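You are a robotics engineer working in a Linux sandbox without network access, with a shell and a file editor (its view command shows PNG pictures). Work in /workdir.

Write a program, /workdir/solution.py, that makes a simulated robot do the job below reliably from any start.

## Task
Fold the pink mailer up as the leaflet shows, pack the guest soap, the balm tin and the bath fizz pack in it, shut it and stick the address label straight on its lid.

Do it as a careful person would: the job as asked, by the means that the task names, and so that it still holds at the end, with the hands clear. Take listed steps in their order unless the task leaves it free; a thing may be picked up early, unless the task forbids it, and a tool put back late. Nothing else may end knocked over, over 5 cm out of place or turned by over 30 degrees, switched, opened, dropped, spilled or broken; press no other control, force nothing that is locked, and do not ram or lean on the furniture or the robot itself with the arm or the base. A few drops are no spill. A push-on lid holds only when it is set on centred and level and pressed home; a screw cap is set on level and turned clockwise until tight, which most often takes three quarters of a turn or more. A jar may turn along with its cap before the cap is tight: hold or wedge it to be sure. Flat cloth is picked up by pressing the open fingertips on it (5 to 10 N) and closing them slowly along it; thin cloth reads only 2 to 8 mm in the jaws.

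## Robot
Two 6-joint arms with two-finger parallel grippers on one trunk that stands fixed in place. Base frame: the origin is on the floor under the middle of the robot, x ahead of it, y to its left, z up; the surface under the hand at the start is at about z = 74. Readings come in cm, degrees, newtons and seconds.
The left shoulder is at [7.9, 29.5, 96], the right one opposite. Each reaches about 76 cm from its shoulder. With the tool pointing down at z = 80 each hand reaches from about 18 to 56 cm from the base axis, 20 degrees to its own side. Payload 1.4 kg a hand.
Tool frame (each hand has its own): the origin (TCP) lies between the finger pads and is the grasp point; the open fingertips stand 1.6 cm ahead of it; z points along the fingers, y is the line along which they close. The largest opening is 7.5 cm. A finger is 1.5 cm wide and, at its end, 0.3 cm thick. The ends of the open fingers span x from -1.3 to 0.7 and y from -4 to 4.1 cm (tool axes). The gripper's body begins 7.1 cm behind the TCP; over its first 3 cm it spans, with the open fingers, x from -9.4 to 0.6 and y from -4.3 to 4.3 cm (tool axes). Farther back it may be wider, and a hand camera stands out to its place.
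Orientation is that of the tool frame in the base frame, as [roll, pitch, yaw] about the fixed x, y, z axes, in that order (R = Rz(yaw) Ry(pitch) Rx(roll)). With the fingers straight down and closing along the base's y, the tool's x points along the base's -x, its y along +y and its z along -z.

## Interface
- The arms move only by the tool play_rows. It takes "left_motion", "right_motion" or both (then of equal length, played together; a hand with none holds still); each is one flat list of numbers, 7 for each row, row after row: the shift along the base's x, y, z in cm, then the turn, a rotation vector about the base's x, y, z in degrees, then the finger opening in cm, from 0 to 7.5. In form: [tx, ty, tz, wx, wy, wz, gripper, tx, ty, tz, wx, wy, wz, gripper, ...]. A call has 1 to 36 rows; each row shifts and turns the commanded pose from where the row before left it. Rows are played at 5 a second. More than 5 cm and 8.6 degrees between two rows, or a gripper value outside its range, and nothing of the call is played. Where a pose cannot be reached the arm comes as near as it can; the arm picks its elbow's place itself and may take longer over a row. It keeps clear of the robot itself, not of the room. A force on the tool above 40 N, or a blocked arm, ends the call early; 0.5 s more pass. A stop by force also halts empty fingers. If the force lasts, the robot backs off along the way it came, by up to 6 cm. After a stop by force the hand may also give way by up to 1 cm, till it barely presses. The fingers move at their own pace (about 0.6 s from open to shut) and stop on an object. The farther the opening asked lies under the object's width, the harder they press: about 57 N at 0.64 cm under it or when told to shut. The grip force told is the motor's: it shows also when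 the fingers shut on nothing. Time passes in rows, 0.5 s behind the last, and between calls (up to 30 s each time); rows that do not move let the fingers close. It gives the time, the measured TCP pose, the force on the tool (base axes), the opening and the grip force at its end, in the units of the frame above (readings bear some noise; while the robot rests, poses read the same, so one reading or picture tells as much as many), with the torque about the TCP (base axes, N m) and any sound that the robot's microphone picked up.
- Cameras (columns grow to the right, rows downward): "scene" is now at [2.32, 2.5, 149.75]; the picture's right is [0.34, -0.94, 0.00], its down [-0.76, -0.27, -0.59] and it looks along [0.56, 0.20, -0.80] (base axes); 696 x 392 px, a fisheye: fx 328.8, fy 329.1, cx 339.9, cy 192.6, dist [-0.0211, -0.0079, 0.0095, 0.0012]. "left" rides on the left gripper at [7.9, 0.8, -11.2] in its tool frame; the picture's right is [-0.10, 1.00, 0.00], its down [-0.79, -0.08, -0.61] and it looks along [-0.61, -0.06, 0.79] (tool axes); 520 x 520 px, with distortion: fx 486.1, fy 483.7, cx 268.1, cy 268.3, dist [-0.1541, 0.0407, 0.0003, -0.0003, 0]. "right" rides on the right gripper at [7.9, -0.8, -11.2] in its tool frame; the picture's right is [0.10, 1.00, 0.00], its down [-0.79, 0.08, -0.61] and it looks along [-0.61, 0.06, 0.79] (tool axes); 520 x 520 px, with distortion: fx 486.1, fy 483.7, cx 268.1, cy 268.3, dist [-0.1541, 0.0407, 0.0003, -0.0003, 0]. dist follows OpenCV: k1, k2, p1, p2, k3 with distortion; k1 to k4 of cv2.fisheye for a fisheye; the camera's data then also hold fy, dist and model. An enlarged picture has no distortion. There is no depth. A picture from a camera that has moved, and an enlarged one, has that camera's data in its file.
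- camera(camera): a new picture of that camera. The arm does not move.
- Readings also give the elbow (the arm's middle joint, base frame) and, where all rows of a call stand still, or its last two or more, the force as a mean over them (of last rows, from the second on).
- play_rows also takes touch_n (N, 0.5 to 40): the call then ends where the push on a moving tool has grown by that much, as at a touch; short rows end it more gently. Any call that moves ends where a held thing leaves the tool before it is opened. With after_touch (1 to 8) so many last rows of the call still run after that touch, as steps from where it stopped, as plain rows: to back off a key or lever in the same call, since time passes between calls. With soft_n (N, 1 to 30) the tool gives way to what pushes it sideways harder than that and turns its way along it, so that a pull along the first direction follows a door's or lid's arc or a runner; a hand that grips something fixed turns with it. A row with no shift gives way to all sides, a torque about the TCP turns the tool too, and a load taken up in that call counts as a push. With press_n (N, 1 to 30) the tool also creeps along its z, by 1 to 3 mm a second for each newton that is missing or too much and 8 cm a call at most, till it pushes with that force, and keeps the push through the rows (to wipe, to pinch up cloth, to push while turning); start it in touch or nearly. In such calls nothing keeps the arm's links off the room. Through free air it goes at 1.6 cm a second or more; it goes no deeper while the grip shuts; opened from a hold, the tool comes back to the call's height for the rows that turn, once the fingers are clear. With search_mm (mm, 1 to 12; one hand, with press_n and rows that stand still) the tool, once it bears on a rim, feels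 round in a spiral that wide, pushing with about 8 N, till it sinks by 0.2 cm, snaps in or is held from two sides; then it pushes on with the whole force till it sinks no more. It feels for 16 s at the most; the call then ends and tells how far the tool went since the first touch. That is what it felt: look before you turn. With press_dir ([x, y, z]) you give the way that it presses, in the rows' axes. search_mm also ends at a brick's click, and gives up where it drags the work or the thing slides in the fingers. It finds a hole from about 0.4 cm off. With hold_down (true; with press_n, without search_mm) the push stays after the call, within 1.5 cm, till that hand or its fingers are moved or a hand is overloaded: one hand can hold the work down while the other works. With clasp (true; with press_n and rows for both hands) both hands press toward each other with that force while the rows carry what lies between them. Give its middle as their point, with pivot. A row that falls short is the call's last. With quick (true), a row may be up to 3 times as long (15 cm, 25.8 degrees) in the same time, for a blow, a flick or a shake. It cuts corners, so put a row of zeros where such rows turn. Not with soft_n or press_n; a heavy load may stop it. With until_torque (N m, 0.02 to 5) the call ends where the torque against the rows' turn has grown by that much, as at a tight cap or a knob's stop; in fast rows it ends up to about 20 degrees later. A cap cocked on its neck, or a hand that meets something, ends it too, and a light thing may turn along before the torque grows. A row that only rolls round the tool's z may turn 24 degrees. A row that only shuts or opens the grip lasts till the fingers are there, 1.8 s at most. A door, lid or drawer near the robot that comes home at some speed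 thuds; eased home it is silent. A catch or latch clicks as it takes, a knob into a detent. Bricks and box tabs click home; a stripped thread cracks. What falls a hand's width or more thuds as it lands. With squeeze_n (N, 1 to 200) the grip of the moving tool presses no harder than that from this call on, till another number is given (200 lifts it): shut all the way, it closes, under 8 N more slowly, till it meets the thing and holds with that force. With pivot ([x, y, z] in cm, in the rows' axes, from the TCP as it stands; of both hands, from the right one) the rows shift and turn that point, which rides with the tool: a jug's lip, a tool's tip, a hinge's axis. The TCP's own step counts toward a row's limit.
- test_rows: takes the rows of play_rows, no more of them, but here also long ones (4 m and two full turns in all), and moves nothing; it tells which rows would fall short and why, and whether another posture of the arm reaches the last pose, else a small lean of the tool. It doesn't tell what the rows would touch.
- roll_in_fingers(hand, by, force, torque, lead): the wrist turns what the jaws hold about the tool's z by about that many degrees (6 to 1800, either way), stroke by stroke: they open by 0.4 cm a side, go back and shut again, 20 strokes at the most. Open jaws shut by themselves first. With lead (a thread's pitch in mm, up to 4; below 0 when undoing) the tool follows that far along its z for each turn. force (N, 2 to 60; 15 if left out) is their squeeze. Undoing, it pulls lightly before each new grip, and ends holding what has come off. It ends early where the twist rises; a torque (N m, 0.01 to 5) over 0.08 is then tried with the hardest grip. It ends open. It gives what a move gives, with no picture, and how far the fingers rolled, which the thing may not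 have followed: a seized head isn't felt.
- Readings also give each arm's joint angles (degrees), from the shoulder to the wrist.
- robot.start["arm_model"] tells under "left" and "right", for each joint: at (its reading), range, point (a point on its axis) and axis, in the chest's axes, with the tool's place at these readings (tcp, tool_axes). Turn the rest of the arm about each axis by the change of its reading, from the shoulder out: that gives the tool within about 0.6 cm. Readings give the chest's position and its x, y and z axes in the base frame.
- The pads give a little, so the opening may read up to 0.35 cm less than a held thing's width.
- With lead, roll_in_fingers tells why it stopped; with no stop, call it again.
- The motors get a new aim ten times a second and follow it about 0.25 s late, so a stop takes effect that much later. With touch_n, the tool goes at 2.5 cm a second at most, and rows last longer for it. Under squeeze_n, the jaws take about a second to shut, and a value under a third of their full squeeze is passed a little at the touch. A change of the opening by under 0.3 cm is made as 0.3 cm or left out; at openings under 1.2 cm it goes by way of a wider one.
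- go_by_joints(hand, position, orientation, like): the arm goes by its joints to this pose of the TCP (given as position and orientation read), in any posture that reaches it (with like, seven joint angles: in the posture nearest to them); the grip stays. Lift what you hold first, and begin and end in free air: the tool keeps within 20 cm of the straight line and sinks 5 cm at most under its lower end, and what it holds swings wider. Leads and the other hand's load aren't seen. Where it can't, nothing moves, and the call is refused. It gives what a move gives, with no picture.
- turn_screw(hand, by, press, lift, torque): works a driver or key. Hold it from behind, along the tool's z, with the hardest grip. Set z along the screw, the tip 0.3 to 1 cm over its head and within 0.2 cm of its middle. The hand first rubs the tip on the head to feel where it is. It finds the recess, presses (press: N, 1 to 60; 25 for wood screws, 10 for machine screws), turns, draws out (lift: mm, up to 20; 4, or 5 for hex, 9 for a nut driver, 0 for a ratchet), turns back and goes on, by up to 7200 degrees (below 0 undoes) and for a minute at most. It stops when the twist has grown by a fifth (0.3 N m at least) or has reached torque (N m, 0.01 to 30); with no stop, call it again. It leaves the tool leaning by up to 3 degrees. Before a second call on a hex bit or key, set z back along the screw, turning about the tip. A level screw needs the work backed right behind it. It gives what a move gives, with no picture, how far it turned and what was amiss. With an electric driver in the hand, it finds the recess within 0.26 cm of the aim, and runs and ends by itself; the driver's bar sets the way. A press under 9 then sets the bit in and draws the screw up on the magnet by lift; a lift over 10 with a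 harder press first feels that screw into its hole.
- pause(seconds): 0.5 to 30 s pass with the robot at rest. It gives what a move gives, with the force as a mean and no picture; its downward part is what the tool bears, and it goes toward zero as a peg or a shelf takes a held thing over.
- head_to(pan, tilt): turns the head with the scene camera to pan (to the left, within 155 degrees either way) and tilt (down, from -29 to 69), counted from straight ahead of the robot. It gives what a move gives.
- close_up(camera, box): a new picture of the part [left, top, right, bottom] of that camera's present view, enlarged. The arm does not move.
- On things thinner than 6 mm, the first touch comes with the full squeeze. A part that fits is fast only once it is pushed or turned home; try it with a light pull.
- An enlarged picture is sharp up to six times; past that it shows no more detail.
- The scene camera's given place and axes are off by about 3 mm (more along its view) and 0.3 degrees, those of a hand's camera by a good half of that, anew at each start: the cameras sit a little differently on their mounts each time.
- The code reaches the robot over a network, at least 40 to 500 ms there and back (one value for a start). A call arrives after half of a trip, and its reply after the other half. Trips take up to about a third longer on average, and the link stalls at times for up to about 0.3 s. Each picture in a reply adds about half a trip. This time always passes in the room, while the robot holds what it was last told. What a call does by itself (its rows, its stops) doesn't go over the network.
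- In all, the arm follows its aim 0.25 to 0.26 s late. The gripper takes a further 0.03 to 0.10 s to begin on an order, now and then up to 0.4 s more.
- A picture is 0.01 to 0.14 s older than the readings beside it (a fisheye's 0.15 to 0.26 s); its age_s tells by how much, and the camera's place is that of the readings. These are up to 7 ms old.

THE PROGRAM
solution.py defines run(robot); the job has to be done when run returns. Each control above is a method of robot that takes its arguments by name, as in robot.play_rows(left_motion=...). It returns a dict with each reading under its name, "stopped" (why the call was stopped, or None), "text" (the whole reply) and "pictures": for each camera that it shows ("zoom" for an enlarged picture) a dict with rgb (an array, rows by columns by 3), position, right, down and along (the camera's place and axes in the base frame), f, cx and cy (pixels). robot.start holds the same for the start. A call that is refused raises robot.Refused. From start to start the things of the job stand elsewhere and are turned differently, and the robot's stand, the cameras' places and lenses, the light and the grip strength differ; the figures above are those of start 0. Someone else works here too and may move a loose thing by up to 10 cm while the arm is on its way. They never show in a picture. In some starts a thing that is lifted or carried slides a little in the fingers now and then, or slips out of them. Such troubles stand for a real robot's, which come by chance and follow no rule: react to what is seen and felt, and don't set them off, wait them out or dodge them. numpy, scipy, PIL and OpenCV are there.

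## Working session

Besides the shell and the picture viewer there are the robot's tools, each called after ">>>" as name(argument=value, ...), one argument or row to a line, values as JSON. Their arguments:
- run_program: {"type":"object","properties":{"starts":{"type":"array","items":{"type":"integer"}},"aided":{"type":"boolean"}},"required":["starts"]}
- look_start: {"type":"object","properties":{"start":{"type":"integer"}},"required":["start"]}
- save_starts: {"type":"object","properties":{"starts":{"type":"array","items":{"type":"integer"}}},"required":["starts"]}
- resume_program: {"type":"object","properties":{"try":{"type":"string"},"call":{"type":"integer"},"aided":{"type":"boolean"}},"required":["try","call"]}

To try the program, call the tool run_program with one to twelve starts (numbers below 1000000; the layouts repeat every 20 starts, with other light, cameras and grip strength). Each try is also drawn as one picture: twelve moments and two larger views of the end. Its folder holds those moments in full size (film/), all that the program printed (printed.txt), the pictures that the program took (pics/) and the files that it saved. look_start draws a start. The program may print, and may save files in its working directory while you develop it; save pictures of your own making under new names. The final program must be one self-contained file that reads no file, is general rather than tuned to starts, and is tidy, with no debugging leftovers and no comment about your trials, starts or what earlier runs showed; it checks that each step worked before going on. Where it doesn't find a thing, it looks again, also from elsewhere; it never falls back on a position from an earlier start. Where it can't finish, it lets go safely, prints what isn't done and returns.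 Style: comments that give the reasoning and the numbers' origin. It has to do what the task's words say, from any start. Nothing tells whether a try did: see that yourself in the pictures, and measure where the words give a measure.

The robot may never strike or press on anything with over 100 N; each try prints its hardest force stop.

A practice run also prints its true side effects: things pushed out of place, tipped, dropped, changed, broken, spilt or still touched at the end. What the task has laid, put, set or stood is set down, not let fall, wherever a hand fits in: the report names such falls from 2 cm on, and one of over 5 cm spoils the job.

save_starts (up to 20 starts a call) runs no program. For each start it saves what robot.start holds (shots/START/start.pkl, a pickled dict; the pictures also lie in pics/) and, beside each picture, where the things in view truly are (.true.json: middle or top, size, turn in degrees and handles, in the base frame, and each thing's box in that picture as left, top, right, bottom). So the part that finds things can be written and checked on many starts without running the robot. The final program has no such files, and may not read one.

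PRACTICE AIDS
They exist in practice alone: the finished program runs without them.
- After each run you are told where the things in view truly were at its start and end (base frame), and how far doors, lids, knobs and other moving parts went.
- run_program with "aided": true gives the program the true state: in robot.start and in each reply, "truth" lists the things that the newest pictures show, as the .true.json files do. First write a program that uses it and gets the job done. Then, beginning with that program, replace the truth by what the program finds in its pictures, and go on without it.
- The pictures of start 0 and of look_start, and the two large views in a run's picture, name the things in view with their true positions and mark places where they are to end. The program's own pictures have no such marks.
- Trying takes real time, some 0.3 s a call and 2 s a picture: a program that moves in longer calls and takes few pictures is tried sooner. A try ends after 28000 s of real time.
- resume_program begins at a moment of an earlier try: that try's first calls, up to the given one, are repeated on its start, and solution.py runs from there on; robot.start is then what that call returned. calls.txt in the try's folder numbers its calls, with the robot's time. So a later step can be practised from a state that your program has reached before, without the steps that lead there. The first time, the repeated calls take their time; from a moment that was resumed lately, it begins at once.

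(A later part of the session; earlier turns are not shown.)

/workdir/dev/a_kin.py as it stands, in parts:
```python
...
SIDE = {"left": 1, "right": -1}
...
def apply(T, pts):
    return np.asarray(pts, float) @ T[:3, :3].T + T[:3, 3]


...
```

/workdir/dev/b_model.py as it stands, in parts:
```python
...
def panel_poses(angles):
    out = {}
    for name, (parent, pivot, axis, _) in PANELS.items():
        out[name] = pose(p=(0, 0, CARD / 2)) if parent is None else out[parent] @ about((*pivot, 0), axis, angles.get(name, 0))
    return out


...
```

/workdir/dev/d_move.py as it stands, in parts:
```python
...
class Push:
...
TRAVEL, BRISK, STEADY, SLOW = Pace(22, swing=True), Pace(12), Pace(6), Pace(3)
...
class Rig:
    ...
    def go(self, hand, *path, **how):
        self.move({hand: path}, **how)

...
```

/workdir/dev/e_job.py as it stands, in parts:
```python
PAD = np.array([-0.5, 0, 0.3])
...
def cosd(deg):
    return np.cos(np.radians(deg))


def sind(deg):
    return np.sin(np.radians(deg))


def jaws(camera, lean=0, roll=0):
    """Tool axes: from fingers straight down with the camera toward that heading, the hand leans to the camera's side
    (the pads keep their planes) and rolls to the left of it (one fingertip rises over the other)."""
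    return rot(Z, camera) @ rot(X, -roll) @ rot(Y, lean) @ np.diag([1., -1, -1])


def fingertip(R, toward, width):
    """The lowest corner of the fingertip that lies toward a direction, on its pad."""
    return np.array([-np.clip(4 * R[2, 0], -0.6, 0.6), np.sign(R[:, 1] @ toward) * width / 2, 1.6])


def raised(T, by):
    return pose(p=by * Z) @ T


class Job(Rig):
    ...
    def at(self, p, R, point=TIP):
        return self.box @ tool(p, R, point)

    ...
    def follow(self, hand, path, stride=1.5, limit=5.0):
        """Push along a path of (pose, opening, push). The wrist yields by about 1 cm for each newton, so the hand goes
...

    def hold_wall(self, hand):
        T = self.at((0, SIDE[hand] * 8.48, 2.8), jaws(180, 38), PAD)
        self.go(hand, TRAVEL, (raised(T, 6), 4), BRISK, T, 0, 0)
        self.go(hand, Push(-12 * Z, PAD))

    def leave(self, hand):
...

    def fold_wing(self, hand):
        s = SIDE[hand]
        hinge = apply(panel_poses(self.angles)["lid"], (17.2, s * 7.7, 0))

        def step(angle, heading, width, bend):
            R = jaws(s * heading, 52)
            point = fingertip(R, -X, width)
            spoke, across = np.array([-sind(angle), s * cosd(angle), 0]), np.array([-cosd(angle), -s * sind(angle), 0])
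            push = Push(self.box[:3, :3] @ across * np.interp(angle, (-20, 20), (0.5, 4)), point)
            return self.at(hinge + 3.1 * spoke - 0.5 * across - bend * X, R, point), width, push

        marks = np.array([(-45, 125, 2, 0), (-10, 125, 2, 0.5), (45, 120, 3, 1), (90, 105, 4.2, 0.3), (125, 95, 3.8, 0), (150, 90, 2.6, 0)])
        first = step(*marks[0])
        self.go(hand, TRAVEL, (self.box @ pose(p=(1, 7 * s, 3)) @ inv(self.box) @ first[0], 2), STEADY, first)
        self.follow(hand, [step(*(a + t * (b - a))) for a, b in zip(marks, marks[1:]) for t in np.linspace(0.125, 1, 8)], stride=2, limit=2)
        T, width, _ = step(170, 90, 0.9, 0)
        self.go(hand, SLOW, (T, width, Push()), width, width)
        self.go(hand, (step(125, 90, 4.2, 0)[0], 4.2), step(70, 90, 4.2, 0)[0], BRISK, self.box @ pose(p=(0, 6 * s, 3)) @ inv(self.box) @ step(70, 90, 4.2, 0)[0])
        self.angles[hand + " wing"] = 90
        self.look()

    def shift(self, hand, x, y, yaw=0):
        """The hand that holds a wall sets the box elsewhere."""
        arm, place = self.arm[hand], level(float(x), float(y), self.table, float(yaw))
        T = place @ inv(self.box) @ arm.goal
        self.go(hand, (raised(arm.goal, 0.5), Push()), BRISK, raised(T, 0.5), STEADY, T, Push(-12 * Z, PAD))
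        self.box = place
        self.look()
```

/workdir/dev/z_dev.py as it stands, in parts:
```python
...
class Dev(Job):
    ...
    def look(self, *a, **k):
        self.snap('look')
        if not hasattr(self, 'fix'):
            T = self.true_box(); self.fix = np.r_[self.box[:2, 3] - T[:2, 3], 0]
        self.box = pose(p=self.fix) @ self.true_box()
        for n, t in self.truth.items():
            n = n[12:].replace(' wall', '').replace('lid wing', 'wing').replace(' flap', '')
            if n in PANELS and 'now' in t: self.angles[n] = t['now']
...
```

```bash
cd /workdir && cat dev/a_kin.py dev/b_model.py dev/b_shape.py
```

```text
import re

import numpy as np
import cv2
from scipy.spatial.transform import Rotation as Rot
from scipy.optimize import least_squares

HANDS = ("left", "right")
SIDE = {"left": 1, "right": -1}
OTHER = {"left": "right", "right": "left"}
X, Y, Z = np.eye(3)


def unit(v):
    v = np.asarray(v, float)
    return v / np.linalg.norm(v)


def rot(axis, deg):
    return cv2.Rodrigues(unit(axis) * np.radians(deg))[0]


def rotvec(R):
    """Rotation vector of R in degrees."""
    return Rot.from_matrix(R).as_rotvec(degrees=True)


def from_rotvec(w):
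    return cv2.Rodrigues(np.radians(np.asarray(w, float)))[0]


def pose(R=None, p=(0, 0, 0)):
    T = np.eye(4)
    if R is not None:
        T[:3, :3] = R
    T[:3, 3] = p
    return T


def inv(T):
    return pose(T[:3, :3].T, -T[:3, :3].T @ T[:3, 3])


def apply(T, pts):
    return np.asarray(pts, float) @ T[:3, :3].T + T[:3, 3]


def about(point, axis, deg):
    R = rot(axis, deg)
    return pose(R, np.asarray(point) - R @ point)


UPPER, FORE, FORE_BEND, WRIST = 26.4, np.hypot(24.5, 6.0), np.degrees(np.arctan2(6.0, 24.5)), 7.4
TOOL_HOME = np.array([[0., 0, 1], [0, 1, 0], [-1, 0, 0]])
TCP_FROM_WRIST = np.array([4.4, 0, 16.63])
LOW = np.array([-140., -88, 2, -88, -88, -118])
HIGH = np.array([140., 118, 175, 88, 88, 118])


def links(hand, q):
    """Frames at the shoulder, elbow, wrist pitch, wrist centre and TCP."""
    T1 = pose(rot(Z, q[0]), (6, 30 * SIDE[hand], 96)) @ pose(rot(Y, q[1]), (2, 0, 0))
    T2 = T1 @ pose(rot(Y, q[2] - 90), (0, 0, UPPER))
    T3 = T2 @ pose(rot(Y, q[3]), (24.5, 0, 6))
    T4 = T3 @ pose(rot(Z, q[4]) @ rot(X, q[5]) @ TOOL_HOME, (WRIST, 0, 0))
    return T1, T2, T3, T4, T4 @ pose(p=TCP_FROM_WRIST)


def fk(hand, q):
    return links(hand, q)[-1]


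def ik(hand, T):
    """Joint angles for a TCP pose and the margin (degrees) to the nearest limit; below 0 it is out of reach."""
    R = T[:3, :3]
    w = T[:3, 3] - R @ TCP_FROM_WRIST - (6, 30 * SIDE[hand], 96)
    q1 = np.degrees(np.arctan2(w[1], w[0]))
    M = rot(Z, -q1) @ R @ TOOL_HOME.T
    pitch = np.arctan2(-M[2, 0], M[0, 0])
    if pitch < -np.pi / 2:
        pitch += 2 * np.pi
    q5 = np.degrees(np.arcsin(np.clip(M[1, 0], -1, 1)))
    q6 = np.degrees(np.arctan2(-M[1, 2], M[1, 1]))
    r, h = np.hypot(w[0], w[1]) - 2 - WRIST * np.cos(pitch), w[2] + WRIST * np.sin(pitch)
    d = np.hypot(r, h)
    bend = np.degrees(np.arccos(np.clip((d * d - UPPER ** 2 - FORE ** 2) / (2 * UPPER * FORE), -1, 1)))
    q2 = np.degrees(np.arctan2(r, h) - np.arccos(np.clip((d * d + UPPER ** 2 - FORE ** 2) / (2 * UPPER * d), -1, 1)))
    q3 = bend + FORE_BEND
    q = np.array([q1, q2, q3, np.degrees(pitch) - q2 - q3 + 90, q5, q6])
    return q, min((q - LOW).min(), (HIGH - q).min(), 5 * (UPPER + FORE - 0.5 - d))


def read_joints(hand, reply):
    a, s = reply[hand + "_joint angles"], SIDE[hand]
    return np.array([-s * a[0], a[1], a[3], a[4], s * (a[5] - 90), -s * a[6]])


def read_pose(hand, reply):
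    return pose(Rot.from_euler("xyz", reply[hand + "_orientation"], degrees=True).as_matrix(), reply[hand + "_position"])


def between(A, B):
    """The shift and the turn, in the base's axes, that lead from A to B."""
    return np.r_[B[:3, 3] - A[:3, 3], rotvec(B[:3, :3] @ A[:3, :3].T)]


def blend(A, B, t):
    return pose(from_rotvec(t * rotvec(B[:3, :3] @ A[:3, :3].T)) @ A[:3, :3], (1 - t) * A[:3, 3] + t * B[:3, 3])


def aim(heading, tilt, roll=0):
    """Tool axes: the fingers point down, leaning by tilt toward heading; at roll 0 the camera is on the near side."""
    return rot(Z, heading) @ rot(Y, -tilt) @ rot(Z, roll) @ np.diag([-1., 1, -1])


def jacobian(hand, q, point):
    """Shift (m) of a point of the tool and the tool's turn, for each radian of each joint."""
    T1, T2, T3, T4, T = links(hand, q)
    axes = [Z, T1[:3, 1], T2[:3, 1], T3[:3, 1], T3[:3, 2], T4[:3, 2]]
    origins = [np.array([6, 30 * SIDE[hand], 96])] + [F[:3, 3] for F in (T1, T2, T3, T4, T4)]
    return np.array([np.r_[np.cross(a, apply(T, point) - o) / 100, a] for a, o in zip(axes, origins)]).T


CARD = 0.26


def _mirrored(half):
    return half + [(u, -v) for u, v in reversed(half)]


def _panels():
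    notch = [(-11.05 + 1.1 * np.cos(a), 1.1 * np.sin(a)) for a in np.radians([90, 65, 40, 15])]
    ear = [(5.95, 8.48), (5.95, 13.45), (6.3, 13.8), (9.2, 13.8), (10.6, 11.4), (10.8, 8.48)]
    P = {
        "base": (None, (0, 0), None, _mirrored([(5.65, 8.83), (-5.65, 8.83)])),
        "front": ("base", (-5.65, 0), Y, _mirrored([(-5.65, 8.6), (-11.05, 8.6)] + notch)),
        "back": ("base", (5.65, 0), -Y, _mirrored([(5.65, 8.6), (11.0, 8.6)])),
        "lid": ("back", (10.96, 0), -Y, _mirrored([(10.96, 7.83), (22.1, 7.83)])),
        "tuck": ("lid", (21.96, 0), -Y, _mirrored([(21.96, 7.35), (24.9, 7.35), (25.9, 7.05), (26.65, 6.3), (26.95, 5.3)])),
    }
    for hand, s in SIDE.items():
        def side(points, su=1):
            return [(su * u, s * v) for u, v in points]
        P[hand + " outer"] = ("base", (0, s * 8.83), s * X, side([(5.78, 8.83), (5.78, 14.24), (-5.78, 14.24), (-5.78, 8.83)]))
        P[hand + " top"] = (hand + " outer", (0, s * 14.12), s * X, side([(5.38, 14.12), (5.38, 14.82), (-5.38, 14.82), (-5.38, 14.12)]))
        P[hand + " inner"] = (hand + " top", (0, s * 14.82), s * X, side([(5.38, 14.82), (5.15, 20.02), (-5.15, 20.02), (-5.38, 14.82)]))
        P[hand + " front ear"] = ("front", (0, s * 8.48), s * X, side(ear, -1))
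        P[hand + " back ear"] = ("back", (0, s * 8.48), s * X, side(ear))
        P[hand + " wing"] = ("lid", (0, s * 7.7), s * X, side(
            [(11.25, 7.7), (11.45, 8.7), (12.3, 9.85), (13.9, 11.1), (16.0, 12.2), (19.95, 12.2), (21.45, 7.7)]))
    return P


PANELS = _panels()


def panel_poses(angles):
    out = {}
    for name, (parent, pivot, axis, _) in PANELS.items():
        out[name] = pose(p=(0, 0, CARD / 2)) if parent is None else out[parent] @ about((*pivot, 0), axis, angles.get(name, 0))
    return out


class View:
    def __init__(self, pic):
        self.rgb = np.asarray(pic["rgb"], np.float32)
        axes = np.c_[pic["right"], pic["down"], pic["along"]]
        self.T = pose(Rot.from_matrix(axes).as_matrix(), pic["position"])
        self.f, self.c = np.array([pic["f"], pic.get("fy", pic["f"])]), np.array([pic["cx"], pic["cy"]])
        self.model, self.k = pic.get("model"), pic.get("dist")

    def pixels(self, cam):
        """Pixels of points given in the camera's own frame."""
        xy = cam[..., :2] / np.maximum(cam[..., 2:], 1e-3)
        r2 = (xy ** 2).sum(-1, keepdims=True) + 1e-12
        if self.model == "fisheye":
            t = np.arctan(np.sqrt(r2))
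            xy = xy * t * np.polyval([*self.k[3::-1], 1], t * t) / np.sqrt(r2)
        elif self.model:
            r2 = np.minimum(r2, 1.5)
            xy = xy * (1 + self.k[0] * r2 + self.k[1] * r2 ** 2 + self.k[4] * r2 ** 3)
        return xy * self.f + self.c

    def project(self, pts):
        return self.pixels(apply(inv(self.T), pts))

    def inside(self, px, margin=2):
        h, w = self.rgb.shape[:2]
        return (px[..., 0] >= margin) & (px[..., 0] < w - 1 - margin) & (px[..., 1] >= margin) & (px[..., 1] < h - 1 - margin)

    def sample(self, px, image=None):
        px = np.asarray(px, np.float32)
        return cv2.remap(self.rgb if image is None else image, px[..., 0], px[..., 1], cv2.INTER_LINEAR)


def block(xs, ys, zs):
    return np.array([(x, y, z) for x in xs for y in ys for z in zs], float)


def drum(a, b, radius):
    axis = unit(np.subtract(b, a))
    spoke = radius * unit(np.cross(axis, (0.1, 0.2, 0.3)))
    return np.array([end + rot(axis, deg) @ spoke for end in np.array([a, b]) for deg in range(0, 360, 45)])


FINGER = [np.r_[block((-0.6, 0.6), (0, 0.3), [1.6]), block((-2.9, 0.6), (0, 0.7), [-0.9])],
          np.r_[block((-2.9, 0.6), (0, 0.7), [-0.9]), block((-6.3, 0.6), (0, 2.3), [-4.5])],
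          np.r_[block((-6.3, 0.6), (0, 2.3), [-4.5]), block((-10.3, 0.6), (0, 2.3), (-5.8, -8.2))]]
PALM = [block((-10.2, 0.6), (-4.4, 4.4), (-7.1, -9.3)), block((-10, -7), (-1.5, 1.5), (-9, -12)), drum((-4.4, 0, -9.3), (-4.4, 0, -19), 3.2),
        block((7.3, 10.2), (-2, 2), (-10.6, -13.8)), drum((8.5, 0, -13), (-1.5, 0, -12), 0.8)]
WRIST_PARTS = [block((4.4, 10.4), (-3, 3), (3, 9.0)), drum((0, -3.6, 0), (0, 3.6, 0), 3.6), block((0, 7.4), (-2.5, 2.5), (0, 6))]
FOREARM = [drum((4, 0, 6), (24.5, 0, 6), 3.2), block((-4, 8), (-4, 4), (-4, 9))]


def arm_parts(hand, q, width):
    """The arm as convex bodies (their corners in the base frame): the two fingertips first."""
    _, elbow, pitch, _, tcp = links(hand, q)
    fingers = [(part + (0, width / 2, 0)) * (1, s, 1) for part in FINGER for s in (1, -1)]
    return [apply(T, part) for T, parts in ((tcp, fingers + PALM), (pitch, WRIST_PARTS), (elbow, FOREARM)) for part in parts]


def _directions(n=700):
    z, turn = np.linspace(-1, 1, n), np.arange(n) * np.pi * (3 - np.sqrt(5))
    return np.r_[np.c_[np.sqrt(1 - z * z) * np.cos(turn), np.sqrt(1 - z * z) * np.sin(turn), z], np.eye(3), -np.eye(3)].T


DIRECTIONS = _directions()


class Fences:
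    """Convex bodies to keep clear of."""

    def __init__(self, bodies):
        self.low = np.array([(body @ DIRECTIONS).min(0) for body in bodies], np.float32)

    def gaps(self, bodies):
        """The gap from each of these bodies to each fence: the widest slab that fits between the two."""
        high = np.array([(body @ DIRECTIONS).max(0) for body in bodies], np.float32)
        return (self.low - high[:, None]).max(-1)


def panel_bodies(box, angles):
    return {name: apply(box @ T, [(u, v, z) for u, v in PANELS[name][3] for z in (-CARD / 2, CARD / 2)]) for name, T in panel_poses(angles).items()}


TRUNK = block((-10, 15.5), (-36, 36), (60, 85))
```

```bash
cd /workdir && cat dev/z_dev.py dev/exp.py dry.py B L build.sh
```

```text
import pickle, os, time, json
np.set_printoptions(precision=2, suppress=True, linewidth=220)
_print = print
def print(*a):
    with open('log.txt', 'a') as f: _print(*a, file=f)
SHORT = {'front wall': 'F', 'back wall': 'B', 'lid': 'Lid', 'left outer wall': 'Lo', 'left wall top': 'Lt', 'left inner wall': 'Li', 'right outer wall': 'Ro', 'right wall top': 'Rt', 'right inner wall': 'Ri',
         'left front ear': 'LFe', 'left back ear': 'LBe', 'right front ear': 'RFe', 'right back ear': 'RBe', 'left lid wing': 'Lw', 'right lid wing': 'Rw'}
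KNOWN = ('time', 'left_', 'right_', 'chest', 'head', 'right joints', 'left joints', 'taken')
STUFF=[np.array([(x,y,z) for x,y in((27,-30),(38,-25),(62,-25),(62,-55),(27,-55)) for z in(74,81.5)]), block((28,66),(23,52),(74,77.2))]
gaps=lambda a,b: Fences(b).gaps(a)
class Dev(Job):
    ncall = 0; truth = {}; verbose = False; t = 0
    def call(self, name, **kw):
        r = Job.call(self, name, **kw)
        self.last = {k: v for k, v in r.items() if 'gripper' in k} or getattr(self, 'last', {}); self.ncall += 1; self.t = r.get('time', self.t)
        if r.get('truth'): self.truth = self.truth | {t['name']: t | {'at': self.ncall} for t in r['truth']}
        extra = [l for l in r['text'].split('\n') if not l.startswith(KNOWN) and 'of its own' not in l]
        if extra: print('   !!', self.ncall, extra)
        if name in ('close_up', 'camera'):
            with open('truths.jsonl', 'a') as f: f.write(json.dumps([self.ncall, sorted(os.listdir('pics'))[-1], r.get('truth')]) + '\n')
        if name == 'play_rows':
            with open('arms.pkl', 'ab') as f: pickle.dump((self.ncall, {h: dict(a.__dict__) for h, a in self.arm.items()}, getattr(self, 'box', None)), f)
            moved = [h for h in HANDS if h + '_motion' in kw]
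            if self.verbose == 'own': self.call('camera', camera=moved[0])
            if self.verbose == 'other': self.call('camera', camera=OTHER[moved[0]])
            if self.verbose == 'zoom': self.zoom(apply(self.arm[moved[0]].now, TIP), 12)
            if self.verbose: self.show(moved)
        return r
    worst = {}
    def dev_check(self, hands):
        P = {h: arm_parts(h, a.q, a.grip) for h, a in self.arm.items()}
        def note(k, g):
            if g.min() < self.worst.get(k, (99,))[0]: self.worst[k] = (round(float(g.min()), 1), [int(i) for i in np.unravel_index(g.argmin(), g.shape)], self.ncall + 1)
        note('hands', gaps(P['left'], P['right']))
        C = {h: arm_parts(h, ik(h, hands[h][1] if h in hands else a.sent)[0], a.grip) for h, a in self.arm.items()}
        note('cmd hands', gaps(C['left'], C['right']))
        for h in hands:
            q = self.arm[h].q
            note('cmd trunk', gaps(C[h], [TRUNK])[:, 0])
            note('trunk', gaps(P[h], [TRUNK])[:, 0]); note('table', np.array([p[:, 2].min() - 74 + 9 * (k < 4) for k, p in enumerate(P[h])]))
            if self.box is not None: note('card', gaps(P[h], list(panel_bodies(self.box, self.angles).values())) + 9 * (np.arange(len(P[h])) < 2)[:, None])
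            note('stuff', gaps(P[h], STUFF))
            note('joint', np.minimum(q - LOW, HIGH - q))
    def show(self, hands=(), tag=''):
        s = f'{self.ncall} {tag}'
        for h in hands:
            a = self.arm[h]; Bi = inv(self.box)
            P = TIP + a.push[3:]; p = apply(Bi @ a.now, P)
            s += f' {h[0]}{p.round(1)} e{(p - apply(Bi @ a.goal, P)).round(1)} r{(self.box[:3, :3].T @ between(a.goal, a.now)[3:]).round().astype(int)} f{(self.box[:3, :3].T @ a.load()).round(1)} w{a.width:.1f}/{self.last[h + "_gripper_force"]:.0f}'
        m = self.truth.get('pink mailer'); b = ''
        if m: b += f" box{apply(inv(self.box), m['centre']).round(1)} {m['yaw'] + 90 - yaw_of(self.box):.0f}/{m['tilt']}"
        b += ' ' + ' '.join(f"{SHORT.get(n[12:], n[12:])}{'=' if t.get('at') == self.ncall else '~'}{t['now']:.0f}" for n, t in sorted(self.truth.items()) if abs(t.get('now', 0)) > 2.5)
        if tag or b != getattr(self, 'shown', ''): s += b
        self.shown = b
        print(' '.join(s.split()))
    def true_box(self):
        m = self.truth['pink mailer']; return level(*m['centre'][:2], self.table, m['yaw'] + 90)
    def look(self, *a, **k):
        self.snap('look')
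        if not hasattr(self, 'fix'):
            T = self.true_box(); self.fix = np.r_[self.box[:2, 3] - T[:2, 3], 0]
        self.box = pose(p=self.fix) @ self.true_box()
        for n, t in self.truth.items():
            n = n[12:].replace(' wall', '').replace('lid wing', 'wing').replace(' flap', '')
            if n in PANELS and 'now' in t: self.angles[n] = t['now']
    def find(self, name):
        self.zoom((45, 30, 76), 22); t = self.truth[name]
        return level(*(t['centre'][:2] + self.fix[:2]), self.table + .8, t['yaw'])
    def snap(self, tag='', radius=19):
        self.zoom(apply(self.box, (2, 0, 4)), radius); self.show(tag='snap ' + tag + ' ' + sorted(os.listdir('pics'))[-1][:3])
    def save(self, tag):
        pickle.dump({k: v for k, v in self.__dict__.items() if k not in ('robot', 'arm', 'scene')} | {'_arm': {h: a.__dict__ for h, a in self.arm.items()}, '_scene': self.scene.__dict__}, open(f'ck_{tag}.pkl', 'wb'))
        print(f'== {tag} done: call {self.ncall} t {self.t}'); self.worst.clear()
    def load(self, f):
        d = pickle.load(open(f, 'rb'))
        for h, a in d.pop('_arm').items(): self.arm[h].__dict__.update(a); self.arm[h].push = np.r_[self.arm[h].push, 0, 0, 0][:6]
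        self.scene = View.__new__(View); self.scene.__dict__.update(d.pop('_scene'))
        self.__dict__.update(d)

def run(robot):
    j = Dev(robot)
    if RESUME: j.load('/workdir/runs/' + RESUME)
    try:
        for st in STAGES:
            name, *args = st.split(':')
            globals()[name](j, *args) if name.startswith('x_') else getattr(j, name)(*args)
            j.save(st.replace(':', '_'))
    except Exception:
        import traceback; print(traceback.format_exc()[-250:])
        j.snap('fail')

VS = {}
def V(value, lo, hi):
    import sys; f = sys._getframe(1)
    return VS.setdefault((f.f_code.co_name, f.f_lineno, f.f_lasti), [value, lo, hi])[0]
def x_v(j,how=True): j.verbose=how
def x_q(j): j.verbose=False
def x_drag(j,x=35,y=0):
    if not hasattr(j,'fix'): j.look()
    j.drag(level(float(x),float(y),j.table,0))
def x_peek(j,hand='right',u=3,v=8,z=3,head=80,tilt=30,dist=28):
    R=aim(float(head),float(tilt),0)
    j.go(hand,TRAVEL,tool(apply(j.box,(float(u),float(v),float(z))),R,np.array([7.9,0,-11.2])+float(dist)*np.array([-.61,0,.79])),rest=2)
    j.call('camera',camera=hand)
def x_cam(j,hand): j.call('camera',camera=hand)
def x_top(j,hand='right',f=6):
    R=jaws(180,35); s=SIDE[hand]; p=fingertip(R,X,0)
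    T=j.at((0,s*8.7,5.55),R,p)
    j.go(hand,BRISK,raised(j.arm[hand].goal,6.5),0,0,raised(T,.6))
    for f in (3,6,10,15): j.go(hand,SLOW,(T,Push(-f*Z,p)),rest=2)
    j.let_go(hand)
def x_park(j): j.park(*HANDS); j.look()
"""dry.py "stages" [x y yaw ...] : reach and clearances without the simulator"""
import sys,glob
src=''.join(open(f).read() for f in sorted(glob.glob('/workdir/dev/[a-z]_*.py'))+['/workdir/dev/exp.py'])
exec(src)
print=_print
class R0: start=pickle.load(open('/workdir/shots/5/start.pkl','rb'))
class Dry(Dev):
    dry=True
    def call(self,name,**kw):
        self.ncall+=1
        if name=='play_rows': self.t+=.7+len(kw.get('left_motion',kw.get('right_motion')))/35
        for a in self.arm.values(): a.q_read=a.q; a.width=6.7 if a.grip==0 and a.push[2]<-10 else a.grip
        return {'stopped':None,'text':''}
    def snap(self,*a,**k): pass
    def look(self,*a,**k): pass
    def find(self,name): return level(*{'g':(45.3,34.4),'balm':(51.6,29.7)}.get(name[0],(57.8,25)),74.8,-127)
    def show(self,*a,**k): pass
def dry(stages,x,y,yaw,quiet=False):
    j=Dry(R0); j.park(*HANDS); j.box=level(x,y,74,yaw)
    if CK: j.load('/workdir/runs/'+CK)
    j.worst.clear(); out=[]
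    for st in stages.split():
        name,*args=st.split(':')
        try: globals()[name](j,*args) if name.startswith('x_') else getattr(j,name)(*args)
        except Failed as e: out.append(f'{st} FAILED {e}'); break
        out.append(f'{st} t={j.t:.0f} '+' '.join(f'{k}={v[0]}{v[1]}@{v[2]}' for k,v in j.worst.items() if v[0]<{'joint':10,'cmd hands':2,'hands':2.5,'table':2,'card':1,'stuff':2}.get(k,4.5))); j.worst.clear()
    print((x,y,yaw),'\n   '.join(out))
CK=None
if __name__=='__main__':
    if sys.argv[-1].endswith('.pkl'): CK=sys.argv.pop()
    a=[float(v) for v in sys.argv[2:]] or [40.2,-1,3]
    for k in range(0,len(a),3): dry(sys.argv[1],*a[k:k+3])
#!/bin/bash
cd /workdir; python3 dry.py "$@"; ./build.sh "$@"
#!/bin/bash
# L [n pics] [cols] [width] [lines] [regex of angles to hide] : log of the last run and a montage of its last pictures
cd /workdir; d=$(ls -d runs/* | sort -V | tail -1); echo $d; sed -E "s/ (${5:-NONE})[=~]-?[0-9]+//g" $d/log.txt | cut -c1-230 | tail -${4:-70}
python3 mont.py pics/m.png ${2:-3} ${3:-440} $(ls $d/pics/*.png | sort -V | tail -${1:-6})
#!/bin/bash
# build.sh "stage stage ..." [run/ck_x.pkl]
cd /workdir
cat dev/[a-z]_*.py dev/exp.py > solution.py
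echo "STAGES='$1'.split(); RESUME='$2'" >> solution.py
python3 -c "import solution" && [ -n "$2" ] && python3 -c "import pickle;print('resume at call',pickle.load(open('runs/$2','rb'))['ncall'])"
true
```

```bash
cd /workdir && ./L 6 3 440 30 '[BF]|[LR]([BF]e|[iot])'
```

```text
runs/076_start11
195 snap look 247 box[ 0.4 -0.2 0.1] 0/0
   route left 7.3 0.3
197 l[12.3 33.1 1.7] e[0. 0.3 0. ] r[0 0 0] f[ 0.2 -0.5 -0.5] w7.5/0 box[ 0.4 -0.4 0.1] 0/0
198 l[12.3 33.1 1.7] e[0.1 0.3 0.1] r[0 0 0] f[ 0.1 -0.4 -0.5] w4.6/12
   route left 10.1 0.3
199 l[-1.5 -0.1 1.4] e[-0.2 0.1 0.3] r[0 0 0] f[ 1.2 -0.7 -3.3] w4.6/12 box[ 0.4 -0.4 0.1] 0/0
200 l[-1.4 -0.1 9.2] e[ 0.1 0. -0.2] r[0 0 0] f[-0.3 0. 0.2] w5.2/0 box[ 0.4 -0.4 0.1] 0/0
201 snap look 253 box[ 0.4 -0.4 0.1] 0/0
== pack_all done: call 201 t 466.8
   route left 3.1 0.3
202 l[-14.5 48.9 22.4] e[-0. 0.1 -0. ] r[0 0 0] f[ 0. -0.2 0.4] w5.2/0 box[ 0.4 -0.4 0.1] 0/0
203 snap look 255 box[ 0.4 -0.4 0.1] 0/0
== x_park done: call 203 t 471.4
== x_v done: call 203 t 471.4
   route right 4.8 0.1
204 r[ 1.8 -7.4 3. ] e[1.4 1. 1.5] r[ 2 -4 -1] f[ 3.3 0.4 -8.5] w0.9/55 box[2.9 0.8 0.4] 0/2
205 r[ 1.1 -7.6 4. ] e[1.1 0.9 1.2] r[ 2 -3 0] f[ 3.3 0.5 -18.8] w0.9/55
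== hold_wall_right done: call 205 t 478.5
== x_v_own done: call 205 t 478.5
207 l[10.5 12.4 12.6] e[2.1 2.8 0.9] r[ 3 -4 5] f[ 1.1 -7.5 -5.4] w1.9/0 box[3.1 0.7 0.4] -1/1 Lw=-6
209 l[10.5 12.3 12.5] e[2.3 2.6 0.9] r[ 3 -4 5] f[-0.5 -5.9 -3.6] w1.9/0 box[3.1 0.7 0.4] -1/1 Lw=-4
211 l[ 7.8 12.2 12.3] e[1.5 1.5 0.6] r[ 1 -2 3] f[ 0.1 -5.4 -4.8] w1.9/0 box[3.1 0.7 0.4] -1/1 Lw=13
213 l[ 3.8 11. 11.1] e[-0.9 0.2 -0.6] r[0 2 0] f[-3.3 -2.6 -1.8] w2.5/0 box[3.1 0.7 0.3] -1/1 Lw=51
215 l[ 2. 8.2 12. ] e[-0.5 -0.9 0.3] r[-2 0 0] f[-2.2 -0.3 1.6] w3.8/0 box[3. 0.7 0.5] -1/2 Lw=81
217 l[ 5. 5.5 12.7] e[ 1.9 -0.7 1. ] r[-1 -5 1] f[-1.8 1.1 1.4] w3.8/1 box[3.5 0.4 0.5] -3/2 Lw=44 Lid=5
219 l[ 5.5 4.9 12.4] e[ 1.6 -0.4 0.8] r[-1 -5 0] f[-1.2 0.8 0. ] w2.6/0 box[3.4 0.4 0.4] -3/2 Lw=44 Lid=6
221 l[ 7. 4.4 13. ] e[1.8 0.1 0.8] r[-1 -5 1] f[-2.8 0.5 -0.5] w0.8/0 box[3.4 0.4 0.4] -2/1 Lw=33 Lid=9
223 l[ 5.2 15. 15. ] e[ 0. 0.1 -0.1] r[0 0 0] f[-0.3 -0.5 -0.8] w4.2/0 box[3.3 0.4 0.3] -2/1 Lw=34 Lid=5
224 snap look 277 box[3.3 0.4 0.3] -2/1 Lw=34 Lid=5
== fold_wing_left done: call 224 t 495.5
```

View /workdir/pics/m.png

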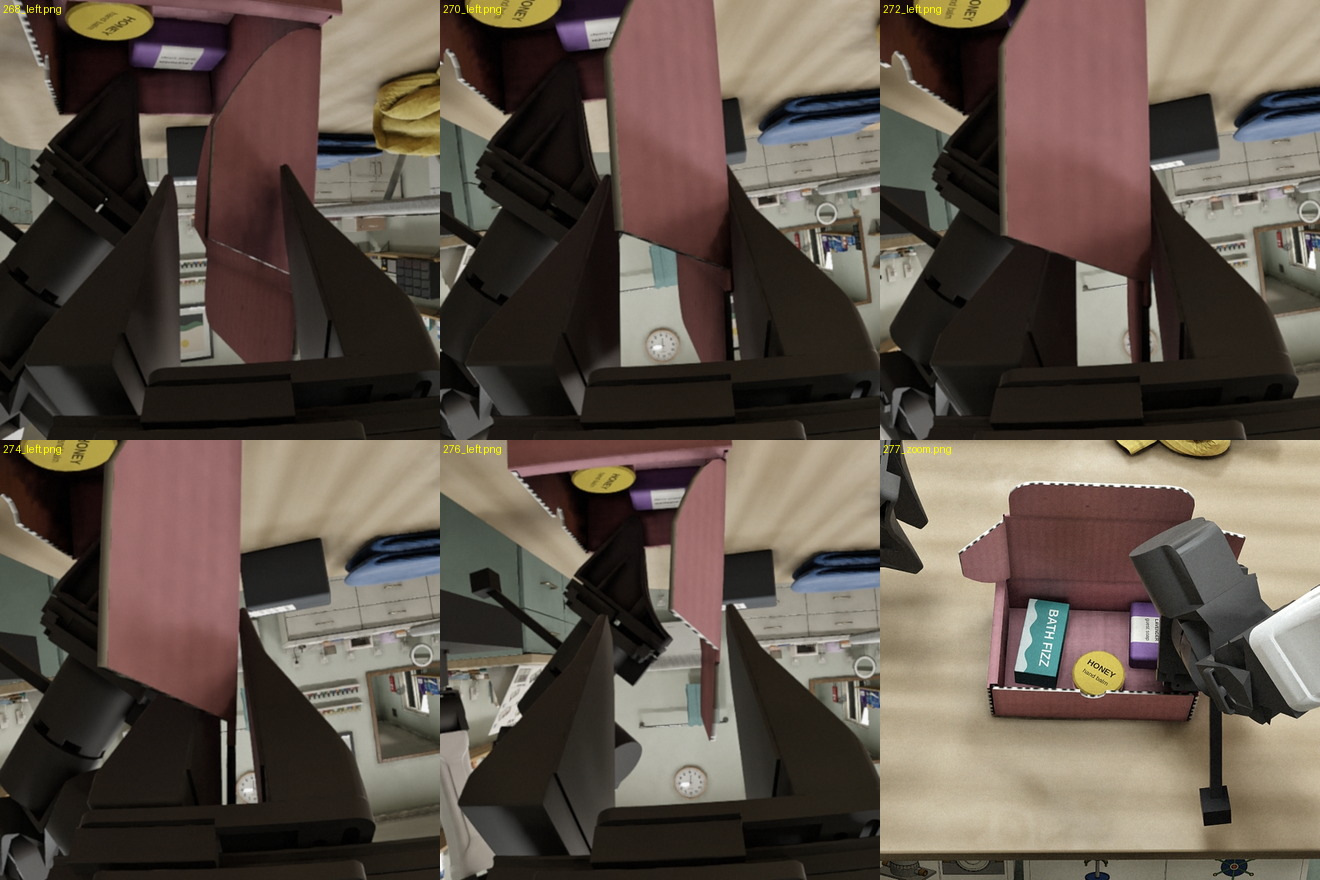

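```bash
cd /workdir && python3 - <<'E'
s=open('dev/e_job.py').read()
s=s.replace('''        T = self.at((0, SIDE[hand] * 8.48, 2.8), jaws(180, 38), PAD)
        self.go(hand, TRAVEL, (raised(T, 6), 4), BRISK, T, 0, 0)
        self.go(hand, Push(-12 * Z, PAD))
''','''        T = self.at((float(u), SIDE[hand] * 8.48, float(z)), jaws(180, float(lean)), PAD)
        self.go(hand, TRAVEL, (raised(T, 6), 3.4), BRISK, T, 0, 0)
        self.go(hand, Push(-12 * Z, PAD))
        self.look()
''').replace("def hold_wall(self, hand):","def hold_wall(self, hand, u=0, z=2.8, lean=38):")
open('dev/e_job.py','w').write(s)
E
./B "x_v hold_wall:right:-1:4.4:40 x_v:own fold_wing:left" 076_start11/ck_x_park.pkl
```

```text
(40.2, -1, 3) x_v t=471 
   hold_wall:right:-1:4.4:40 t=477 cmd trunk=1.0[9]@205 card=-0.6[2, 13]@204
   x_v:own t=477 
   fold_wing:left t=500 card=-1.0[3, 10]@207
resume at call 203
```

>>> resume_program(
  try="076_start11",
  call=203,
  aided=true,
)

```text
start 11: the program ran to its end; ended at 495 s after 22 calls; force stops 0; side effects: gift box right side is still touched; gift box right inner is still touched; picture: runs/077_start11/film.png
truly, at the start (base frame, cm): pink mailer middle [33.3, 1.5, 74.1], turned -95.0 degrees; guest soap middle [45.3, 34.4, 75.9], turned -127.0 degrees; pink mailer inside top [33.7, 1.5, 74.3], turned -95.0 degrees; balm tin middle [51.6, 29.7, 75.8], turned -127.0 degrees; bath fizz pack middle [57.8, 25.0, 76.0], turned -127.0 degrees; address label middle [50.7, -42.9, 81.5], turned -78.0 degrees; pink mailer right outer wall middle [32.3, -9.9, 74.1], turned to -0.0 degrees (shut 90.0, open 0.0); pink mailer right wall top middle [32.1, -12.9, 74.1], turned to 0.0 degrees (shut 90.0, open 0.0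); pink mailer right inner wall middle [31.8, -15.8, 74.1], turned to 0.0 degrees (shut 90.0, open 0.0); pink mailer right front ear middle [24.2, -8.7, 74.1], turned to -0.0 degrees (shut 90.0, open 0.0); pink mailer right back ear middle [40.5, -10.1, 74.1], turned to 0.0 degrees (shut 90.0, open 0.0); pink mailer front wall middle [25.1, 2.3, 74.1], turned to -0.0 degrees (shut 90.0, open 0.0); pink mailer back wall middle [41.6, 0.8, 74.1], turned to -0.0 degrees (shut 90.0, open 0.0); pink mailer right lid wing middle [49.0, -9.5, 74.1], turned to 0.0 degrees (shut 90.0, open 0.0); pink mailer lid middle [49.7, 0.1, 74.1], turned to -0.0 degrees (shut 90.0, open 0.0); pink mailer left outer wall middle [34.3, 13.0, 74.1], turned to -0.0 degrees (shut 90.0, open 0.0)
truly, at the end (base frame, cm): pink mailer middle [39.9, -3.1, 74.1], turned -90.0 degrees; guest soap middle [41.9, -8.4, 75.4], turned -173.0 degrees; pink mailer inside top [40.3, -3.1, 74.3], turned -90.0 degrees; balm tin middle [37.4, -3.2, 75.3], turned -121.0 degrees; bath fizz pack middle [40.7, 1.9, 75.5], turned 175.0 degrees; address label middle [50.7, -42.9, 81.5], turned -78.0 degrees; pink mailer right front ear middle [36.8, -11.6, 76.7], turned to 89.5 degrees (shut 90.0, open 0.0); pink mailer right inner wall middle [40.0, -11.3, 76.9], turned to 97.0 degrees (shut 90.0, open 0.0); pink mailer right outer wall middle [40.0, -12.0, 76.8], turned to 89.9 degrees (shut 90.0, open 0.0); pink mailer right wall top middle [40.0, -11.6, 79.5], turned to 83.5 degrees (shut 90.0, open 0.0); pink mailer left lid wing middle [44.6, 6.4, 85.0], turned to 16.6 degrees (shut 90.0, open 0.0); pink mailer front wall middle [34.3, -3.1, 76.8], turned to 89.4 degrees (shut 90.0, open 0.0); pink mailer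 right lid wing middle [45.2, -12.7, 85.1], turned to 0.0 degrees (shut 90.0, open 0.0); pink mailer back wall middle [45.5, -3.1, 76.8], turned to 91.3 degrees (shut 90.0, open 0.0); pink mailer lid middle [45.2, -3.1, 84.9], turned to 2.0 degrees (shut 90.0, open 0.0); pink mailer left wall top middle [39.9, 5.4, 79.5], turned to 80.6 degrees (shut 90.0, open 0.0)
truly, parts that move: pink mailer right outer wall turns from 90 (shut) to 0 (open) degrees: -0 at the start, -0 to 90.4 on the way, 89.9 at the end; pink mailer right wall top turns from 90 (shut) to 0 (open) degrees: 0 at the start, 0 to 84.2 on the way, 83.5 at the end; pink mailer right inner wall turns from 90 (shut) to 0 (open) degrees: 0 at the start, 0 to 97.3 on the way, 97 at the end; pink mailer right front ear turns from 90 (shut) to 0 (open) degrees: -0 at the start, -0 to 89.9 on the way, 89.5 at the end; pink mailer right back ear turns from 90 (shut) to 0 (open) degrees: 0 at the start, 0 to 89.9 on the way, 89.9 at the end; pink mailer front wall turns from 90 (shut) to 0 (open) degrees: -0 at the start, -0 to 89.4 on the way, 89.4 at the end; pink mailer back wall turns from 90 (shut) to 0 (open) degrees: -0 at the start, -0 to 91.4 on the way, 91.3 at the end; pink mailer right lid wing turns from 90 (shut) to 0 (open) degrees: 0 at the start, 0 to 0 on the way, 0 at the end
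```

```bash
cd /workdir && ./L 8 4 330 30 '[BF]|[LR]([BF]e|[iot])'
```

```text
runs/077_start11
== x_v done: call 203 t 471.4
204 r[-0.9 -8.5 2.7] e[-0.3 -0. -0.3] r[-1 1 0] f[ 2.5 0.2 -3.4] w0.9/55 box[ 0.4 -0.3 0.2] 0/0
205 r[-1.6 -8.5 3.8] e[-0.6 -0.1 -0.6] r[-1 1 0] f[ 1.9 -0.1 -13.9] w0.9/55 box[ 0.4 -0.3 0.1] 0/0
206 snap look 260 box[ 0.4 -0.3 0.1] 0/0
== hold_wall_right_-1_4.4_40 done: call 206 t 477.8
== x_v_own done: call 206 t 477.8
208 l[ 8.7 10.5 11.6] e[ 0.3 0.9 -0.1] r[1 0 1] f[ 0.3 -2.3 -1.7] w2.0/0 box[ 0.4 -0.4 0.1] 0/0
210 l[ 8.5 10.5 11.3] e[ 0.3 0.8 -0.4] r[1 0 1] f[-1.6 -0.4 0.6] w2.0/0
212 l[ 5.5 11.1 11.1] e[-0.5 0.3 -0.5] r[1 1 0] f[-1.9 0.2 0.9] w2.0/0 box[ 0.4 -0.4 0.2] 0/0 Lw=10
214 l[ 2.9 10.4 11. ] e[-0.4 -0. -0.6] r[1 1 0] f[-4.1 0.4 3.1] w2.8/0 box[ 0.4 -0.4 0.2] 0/0 Lw=33
216 l[ 4.1 8.4 12.3] e[1.7 0.2 0.6] r[ 0 -4 2] f[-2.9 -2.1 0.5] w4.1/0 box[ 0.4 -0.4 0.2] 0/0 Lw=26 Lid=11
218 l[ 5.6 6.6 13. ] e[2.6 0.4 1.4] r[-1 -6 2] f[-0.8 -4.4 -3. ] w3.6/0 box[ 0.5 -0.4 0.3] 0/1 Lw=16 Lid=8
220 l[ 5.7 4.9 12.8] e[ 1.9 -0.3 1.1] r[-1 -5 0] f[-1. 0.1 -0.5] w2.6/0 box[ 0.5 -0.4 0.1] 0/0 Lw=17 Lid=8
222 l[ 6.3 4.2 12.8] e[ 1.1 -0.2 0.7] r[-1 -3 0] f[-1.6 0.4 -1.1] w0.8/0 box[ 0.5 -0.4 0.1] 0/0 Lw=17 Lid=6
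224 l[ 5.3 15. 14.9] e[ 0.1 0.1 -0.3] r[0 0 0] f[-0.6 0. -0. ] w4.2/0 box[ 0.4 -0.4 0.1] 0/0 Lw=17
225 snap look 280 box[ 0.4 -0.4 0.1] 0/0 Lw=17
== fold_wing_left done: call 225 t 494.8
```

View /workdir/pics/m.png

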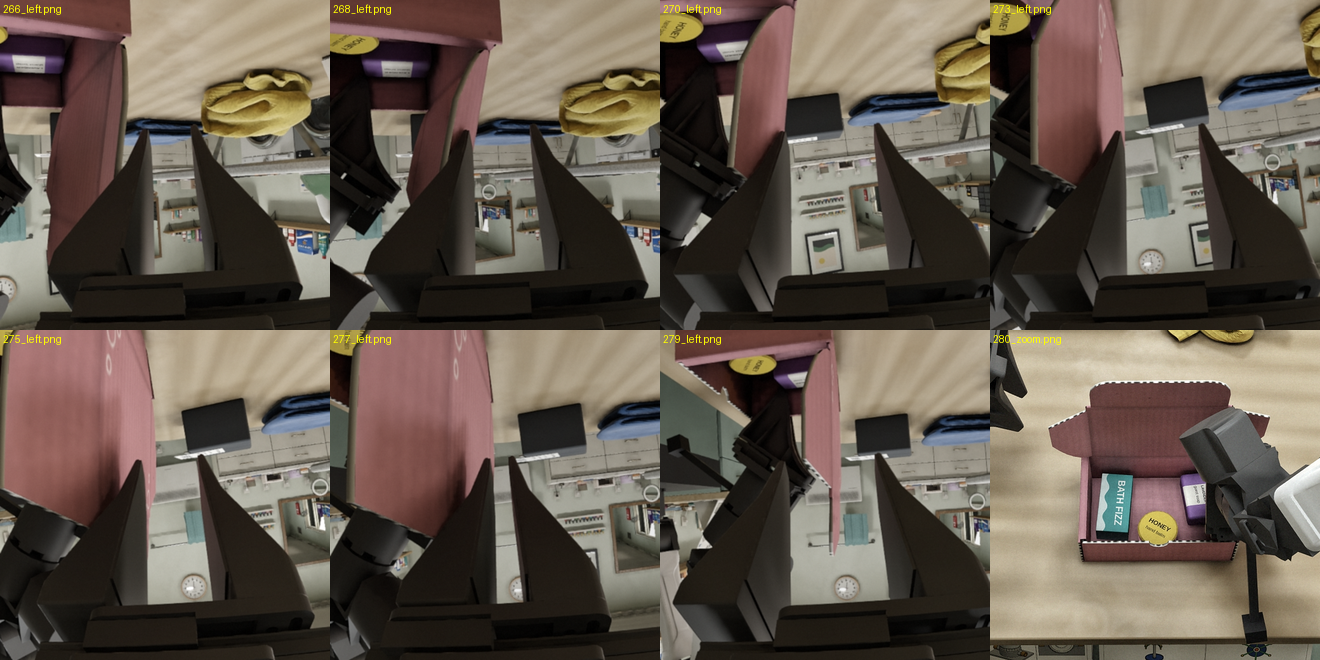

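```bash
cd /workdir && python3 - <<'E'
s=open('dev/e_job.py').read()
a=s.index("    def fold_wing"); b=s.index("    def shift")
s=s[:a]+'''    def fold_wing(self, hand):
        s = SIDE[hand]
        hinge = apply(panel_poses(self.angles)["lid"], (17.2, s * 7.7, 0))

        def spoke(angle):
            return np.array([-sind(angle), s * cosd(angle), 0])

        def held(angle, radius=3):
            return self.at(hinge + radius * spoke(angle), jaws(s * (90 + angle), 58), PAD)

        def step(angle, width, force=0, radius=3):
            R = jaws(s * 92, 63)
            point = fingertip(R, -X, width)
            return self.at(hinge + radius * spoke(angle), R, point), width, Push(self.box[:3, :3] @ (spoke(angle + 90) * (0.4, 1, 1)) * force, point)

        self.go(hand, TRAVEL, (held(0, 8), 4), STEADY, held(0), 0, 0, *map(held, (20, 40, 60, 80, 60, 45)), 3, 3, held(45, 7))
        self.go(hand, BRISK, step(20, 5.5, 0, 7), STEADY, step(25, 5.5))
        marks = np.array([(35, 5.5, 0.3), (80, 5.2, 4.5), (110, 4.4, 4.5), (140, 3.2, 4.5), (160, 2.4, 4.5)])
        self.follow(hand, [step(*(a + t * (b - a))) for a, b in zip(marks, marks[1:]) for t in np.linspace(0.125, 1, 8)], stride=2, limit=2)
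        self.go(hand, SLOW, step(170, 0.9, 0, 3.6), 0.9, 0.9)
        self.go(hand, step(125, 5), step(70, 5), BRISK, raised(step(30, 5, 0, 8)[0], 2))
        self.angles[hand + " wing"] = 90
        self.look()

'''+s[b:]
open('dev/e_job.py','w').write(s)
E
./B "x_v:own fold_wing:left" 077_start11/ck_hold_wall_right_-1_4.4_40.pkl
```

```text
(40.2, -1, 3) x_v:own t=478 
   fold_wing:left t=507 card=-0.9[2, 10]@207
resume at call 206
```

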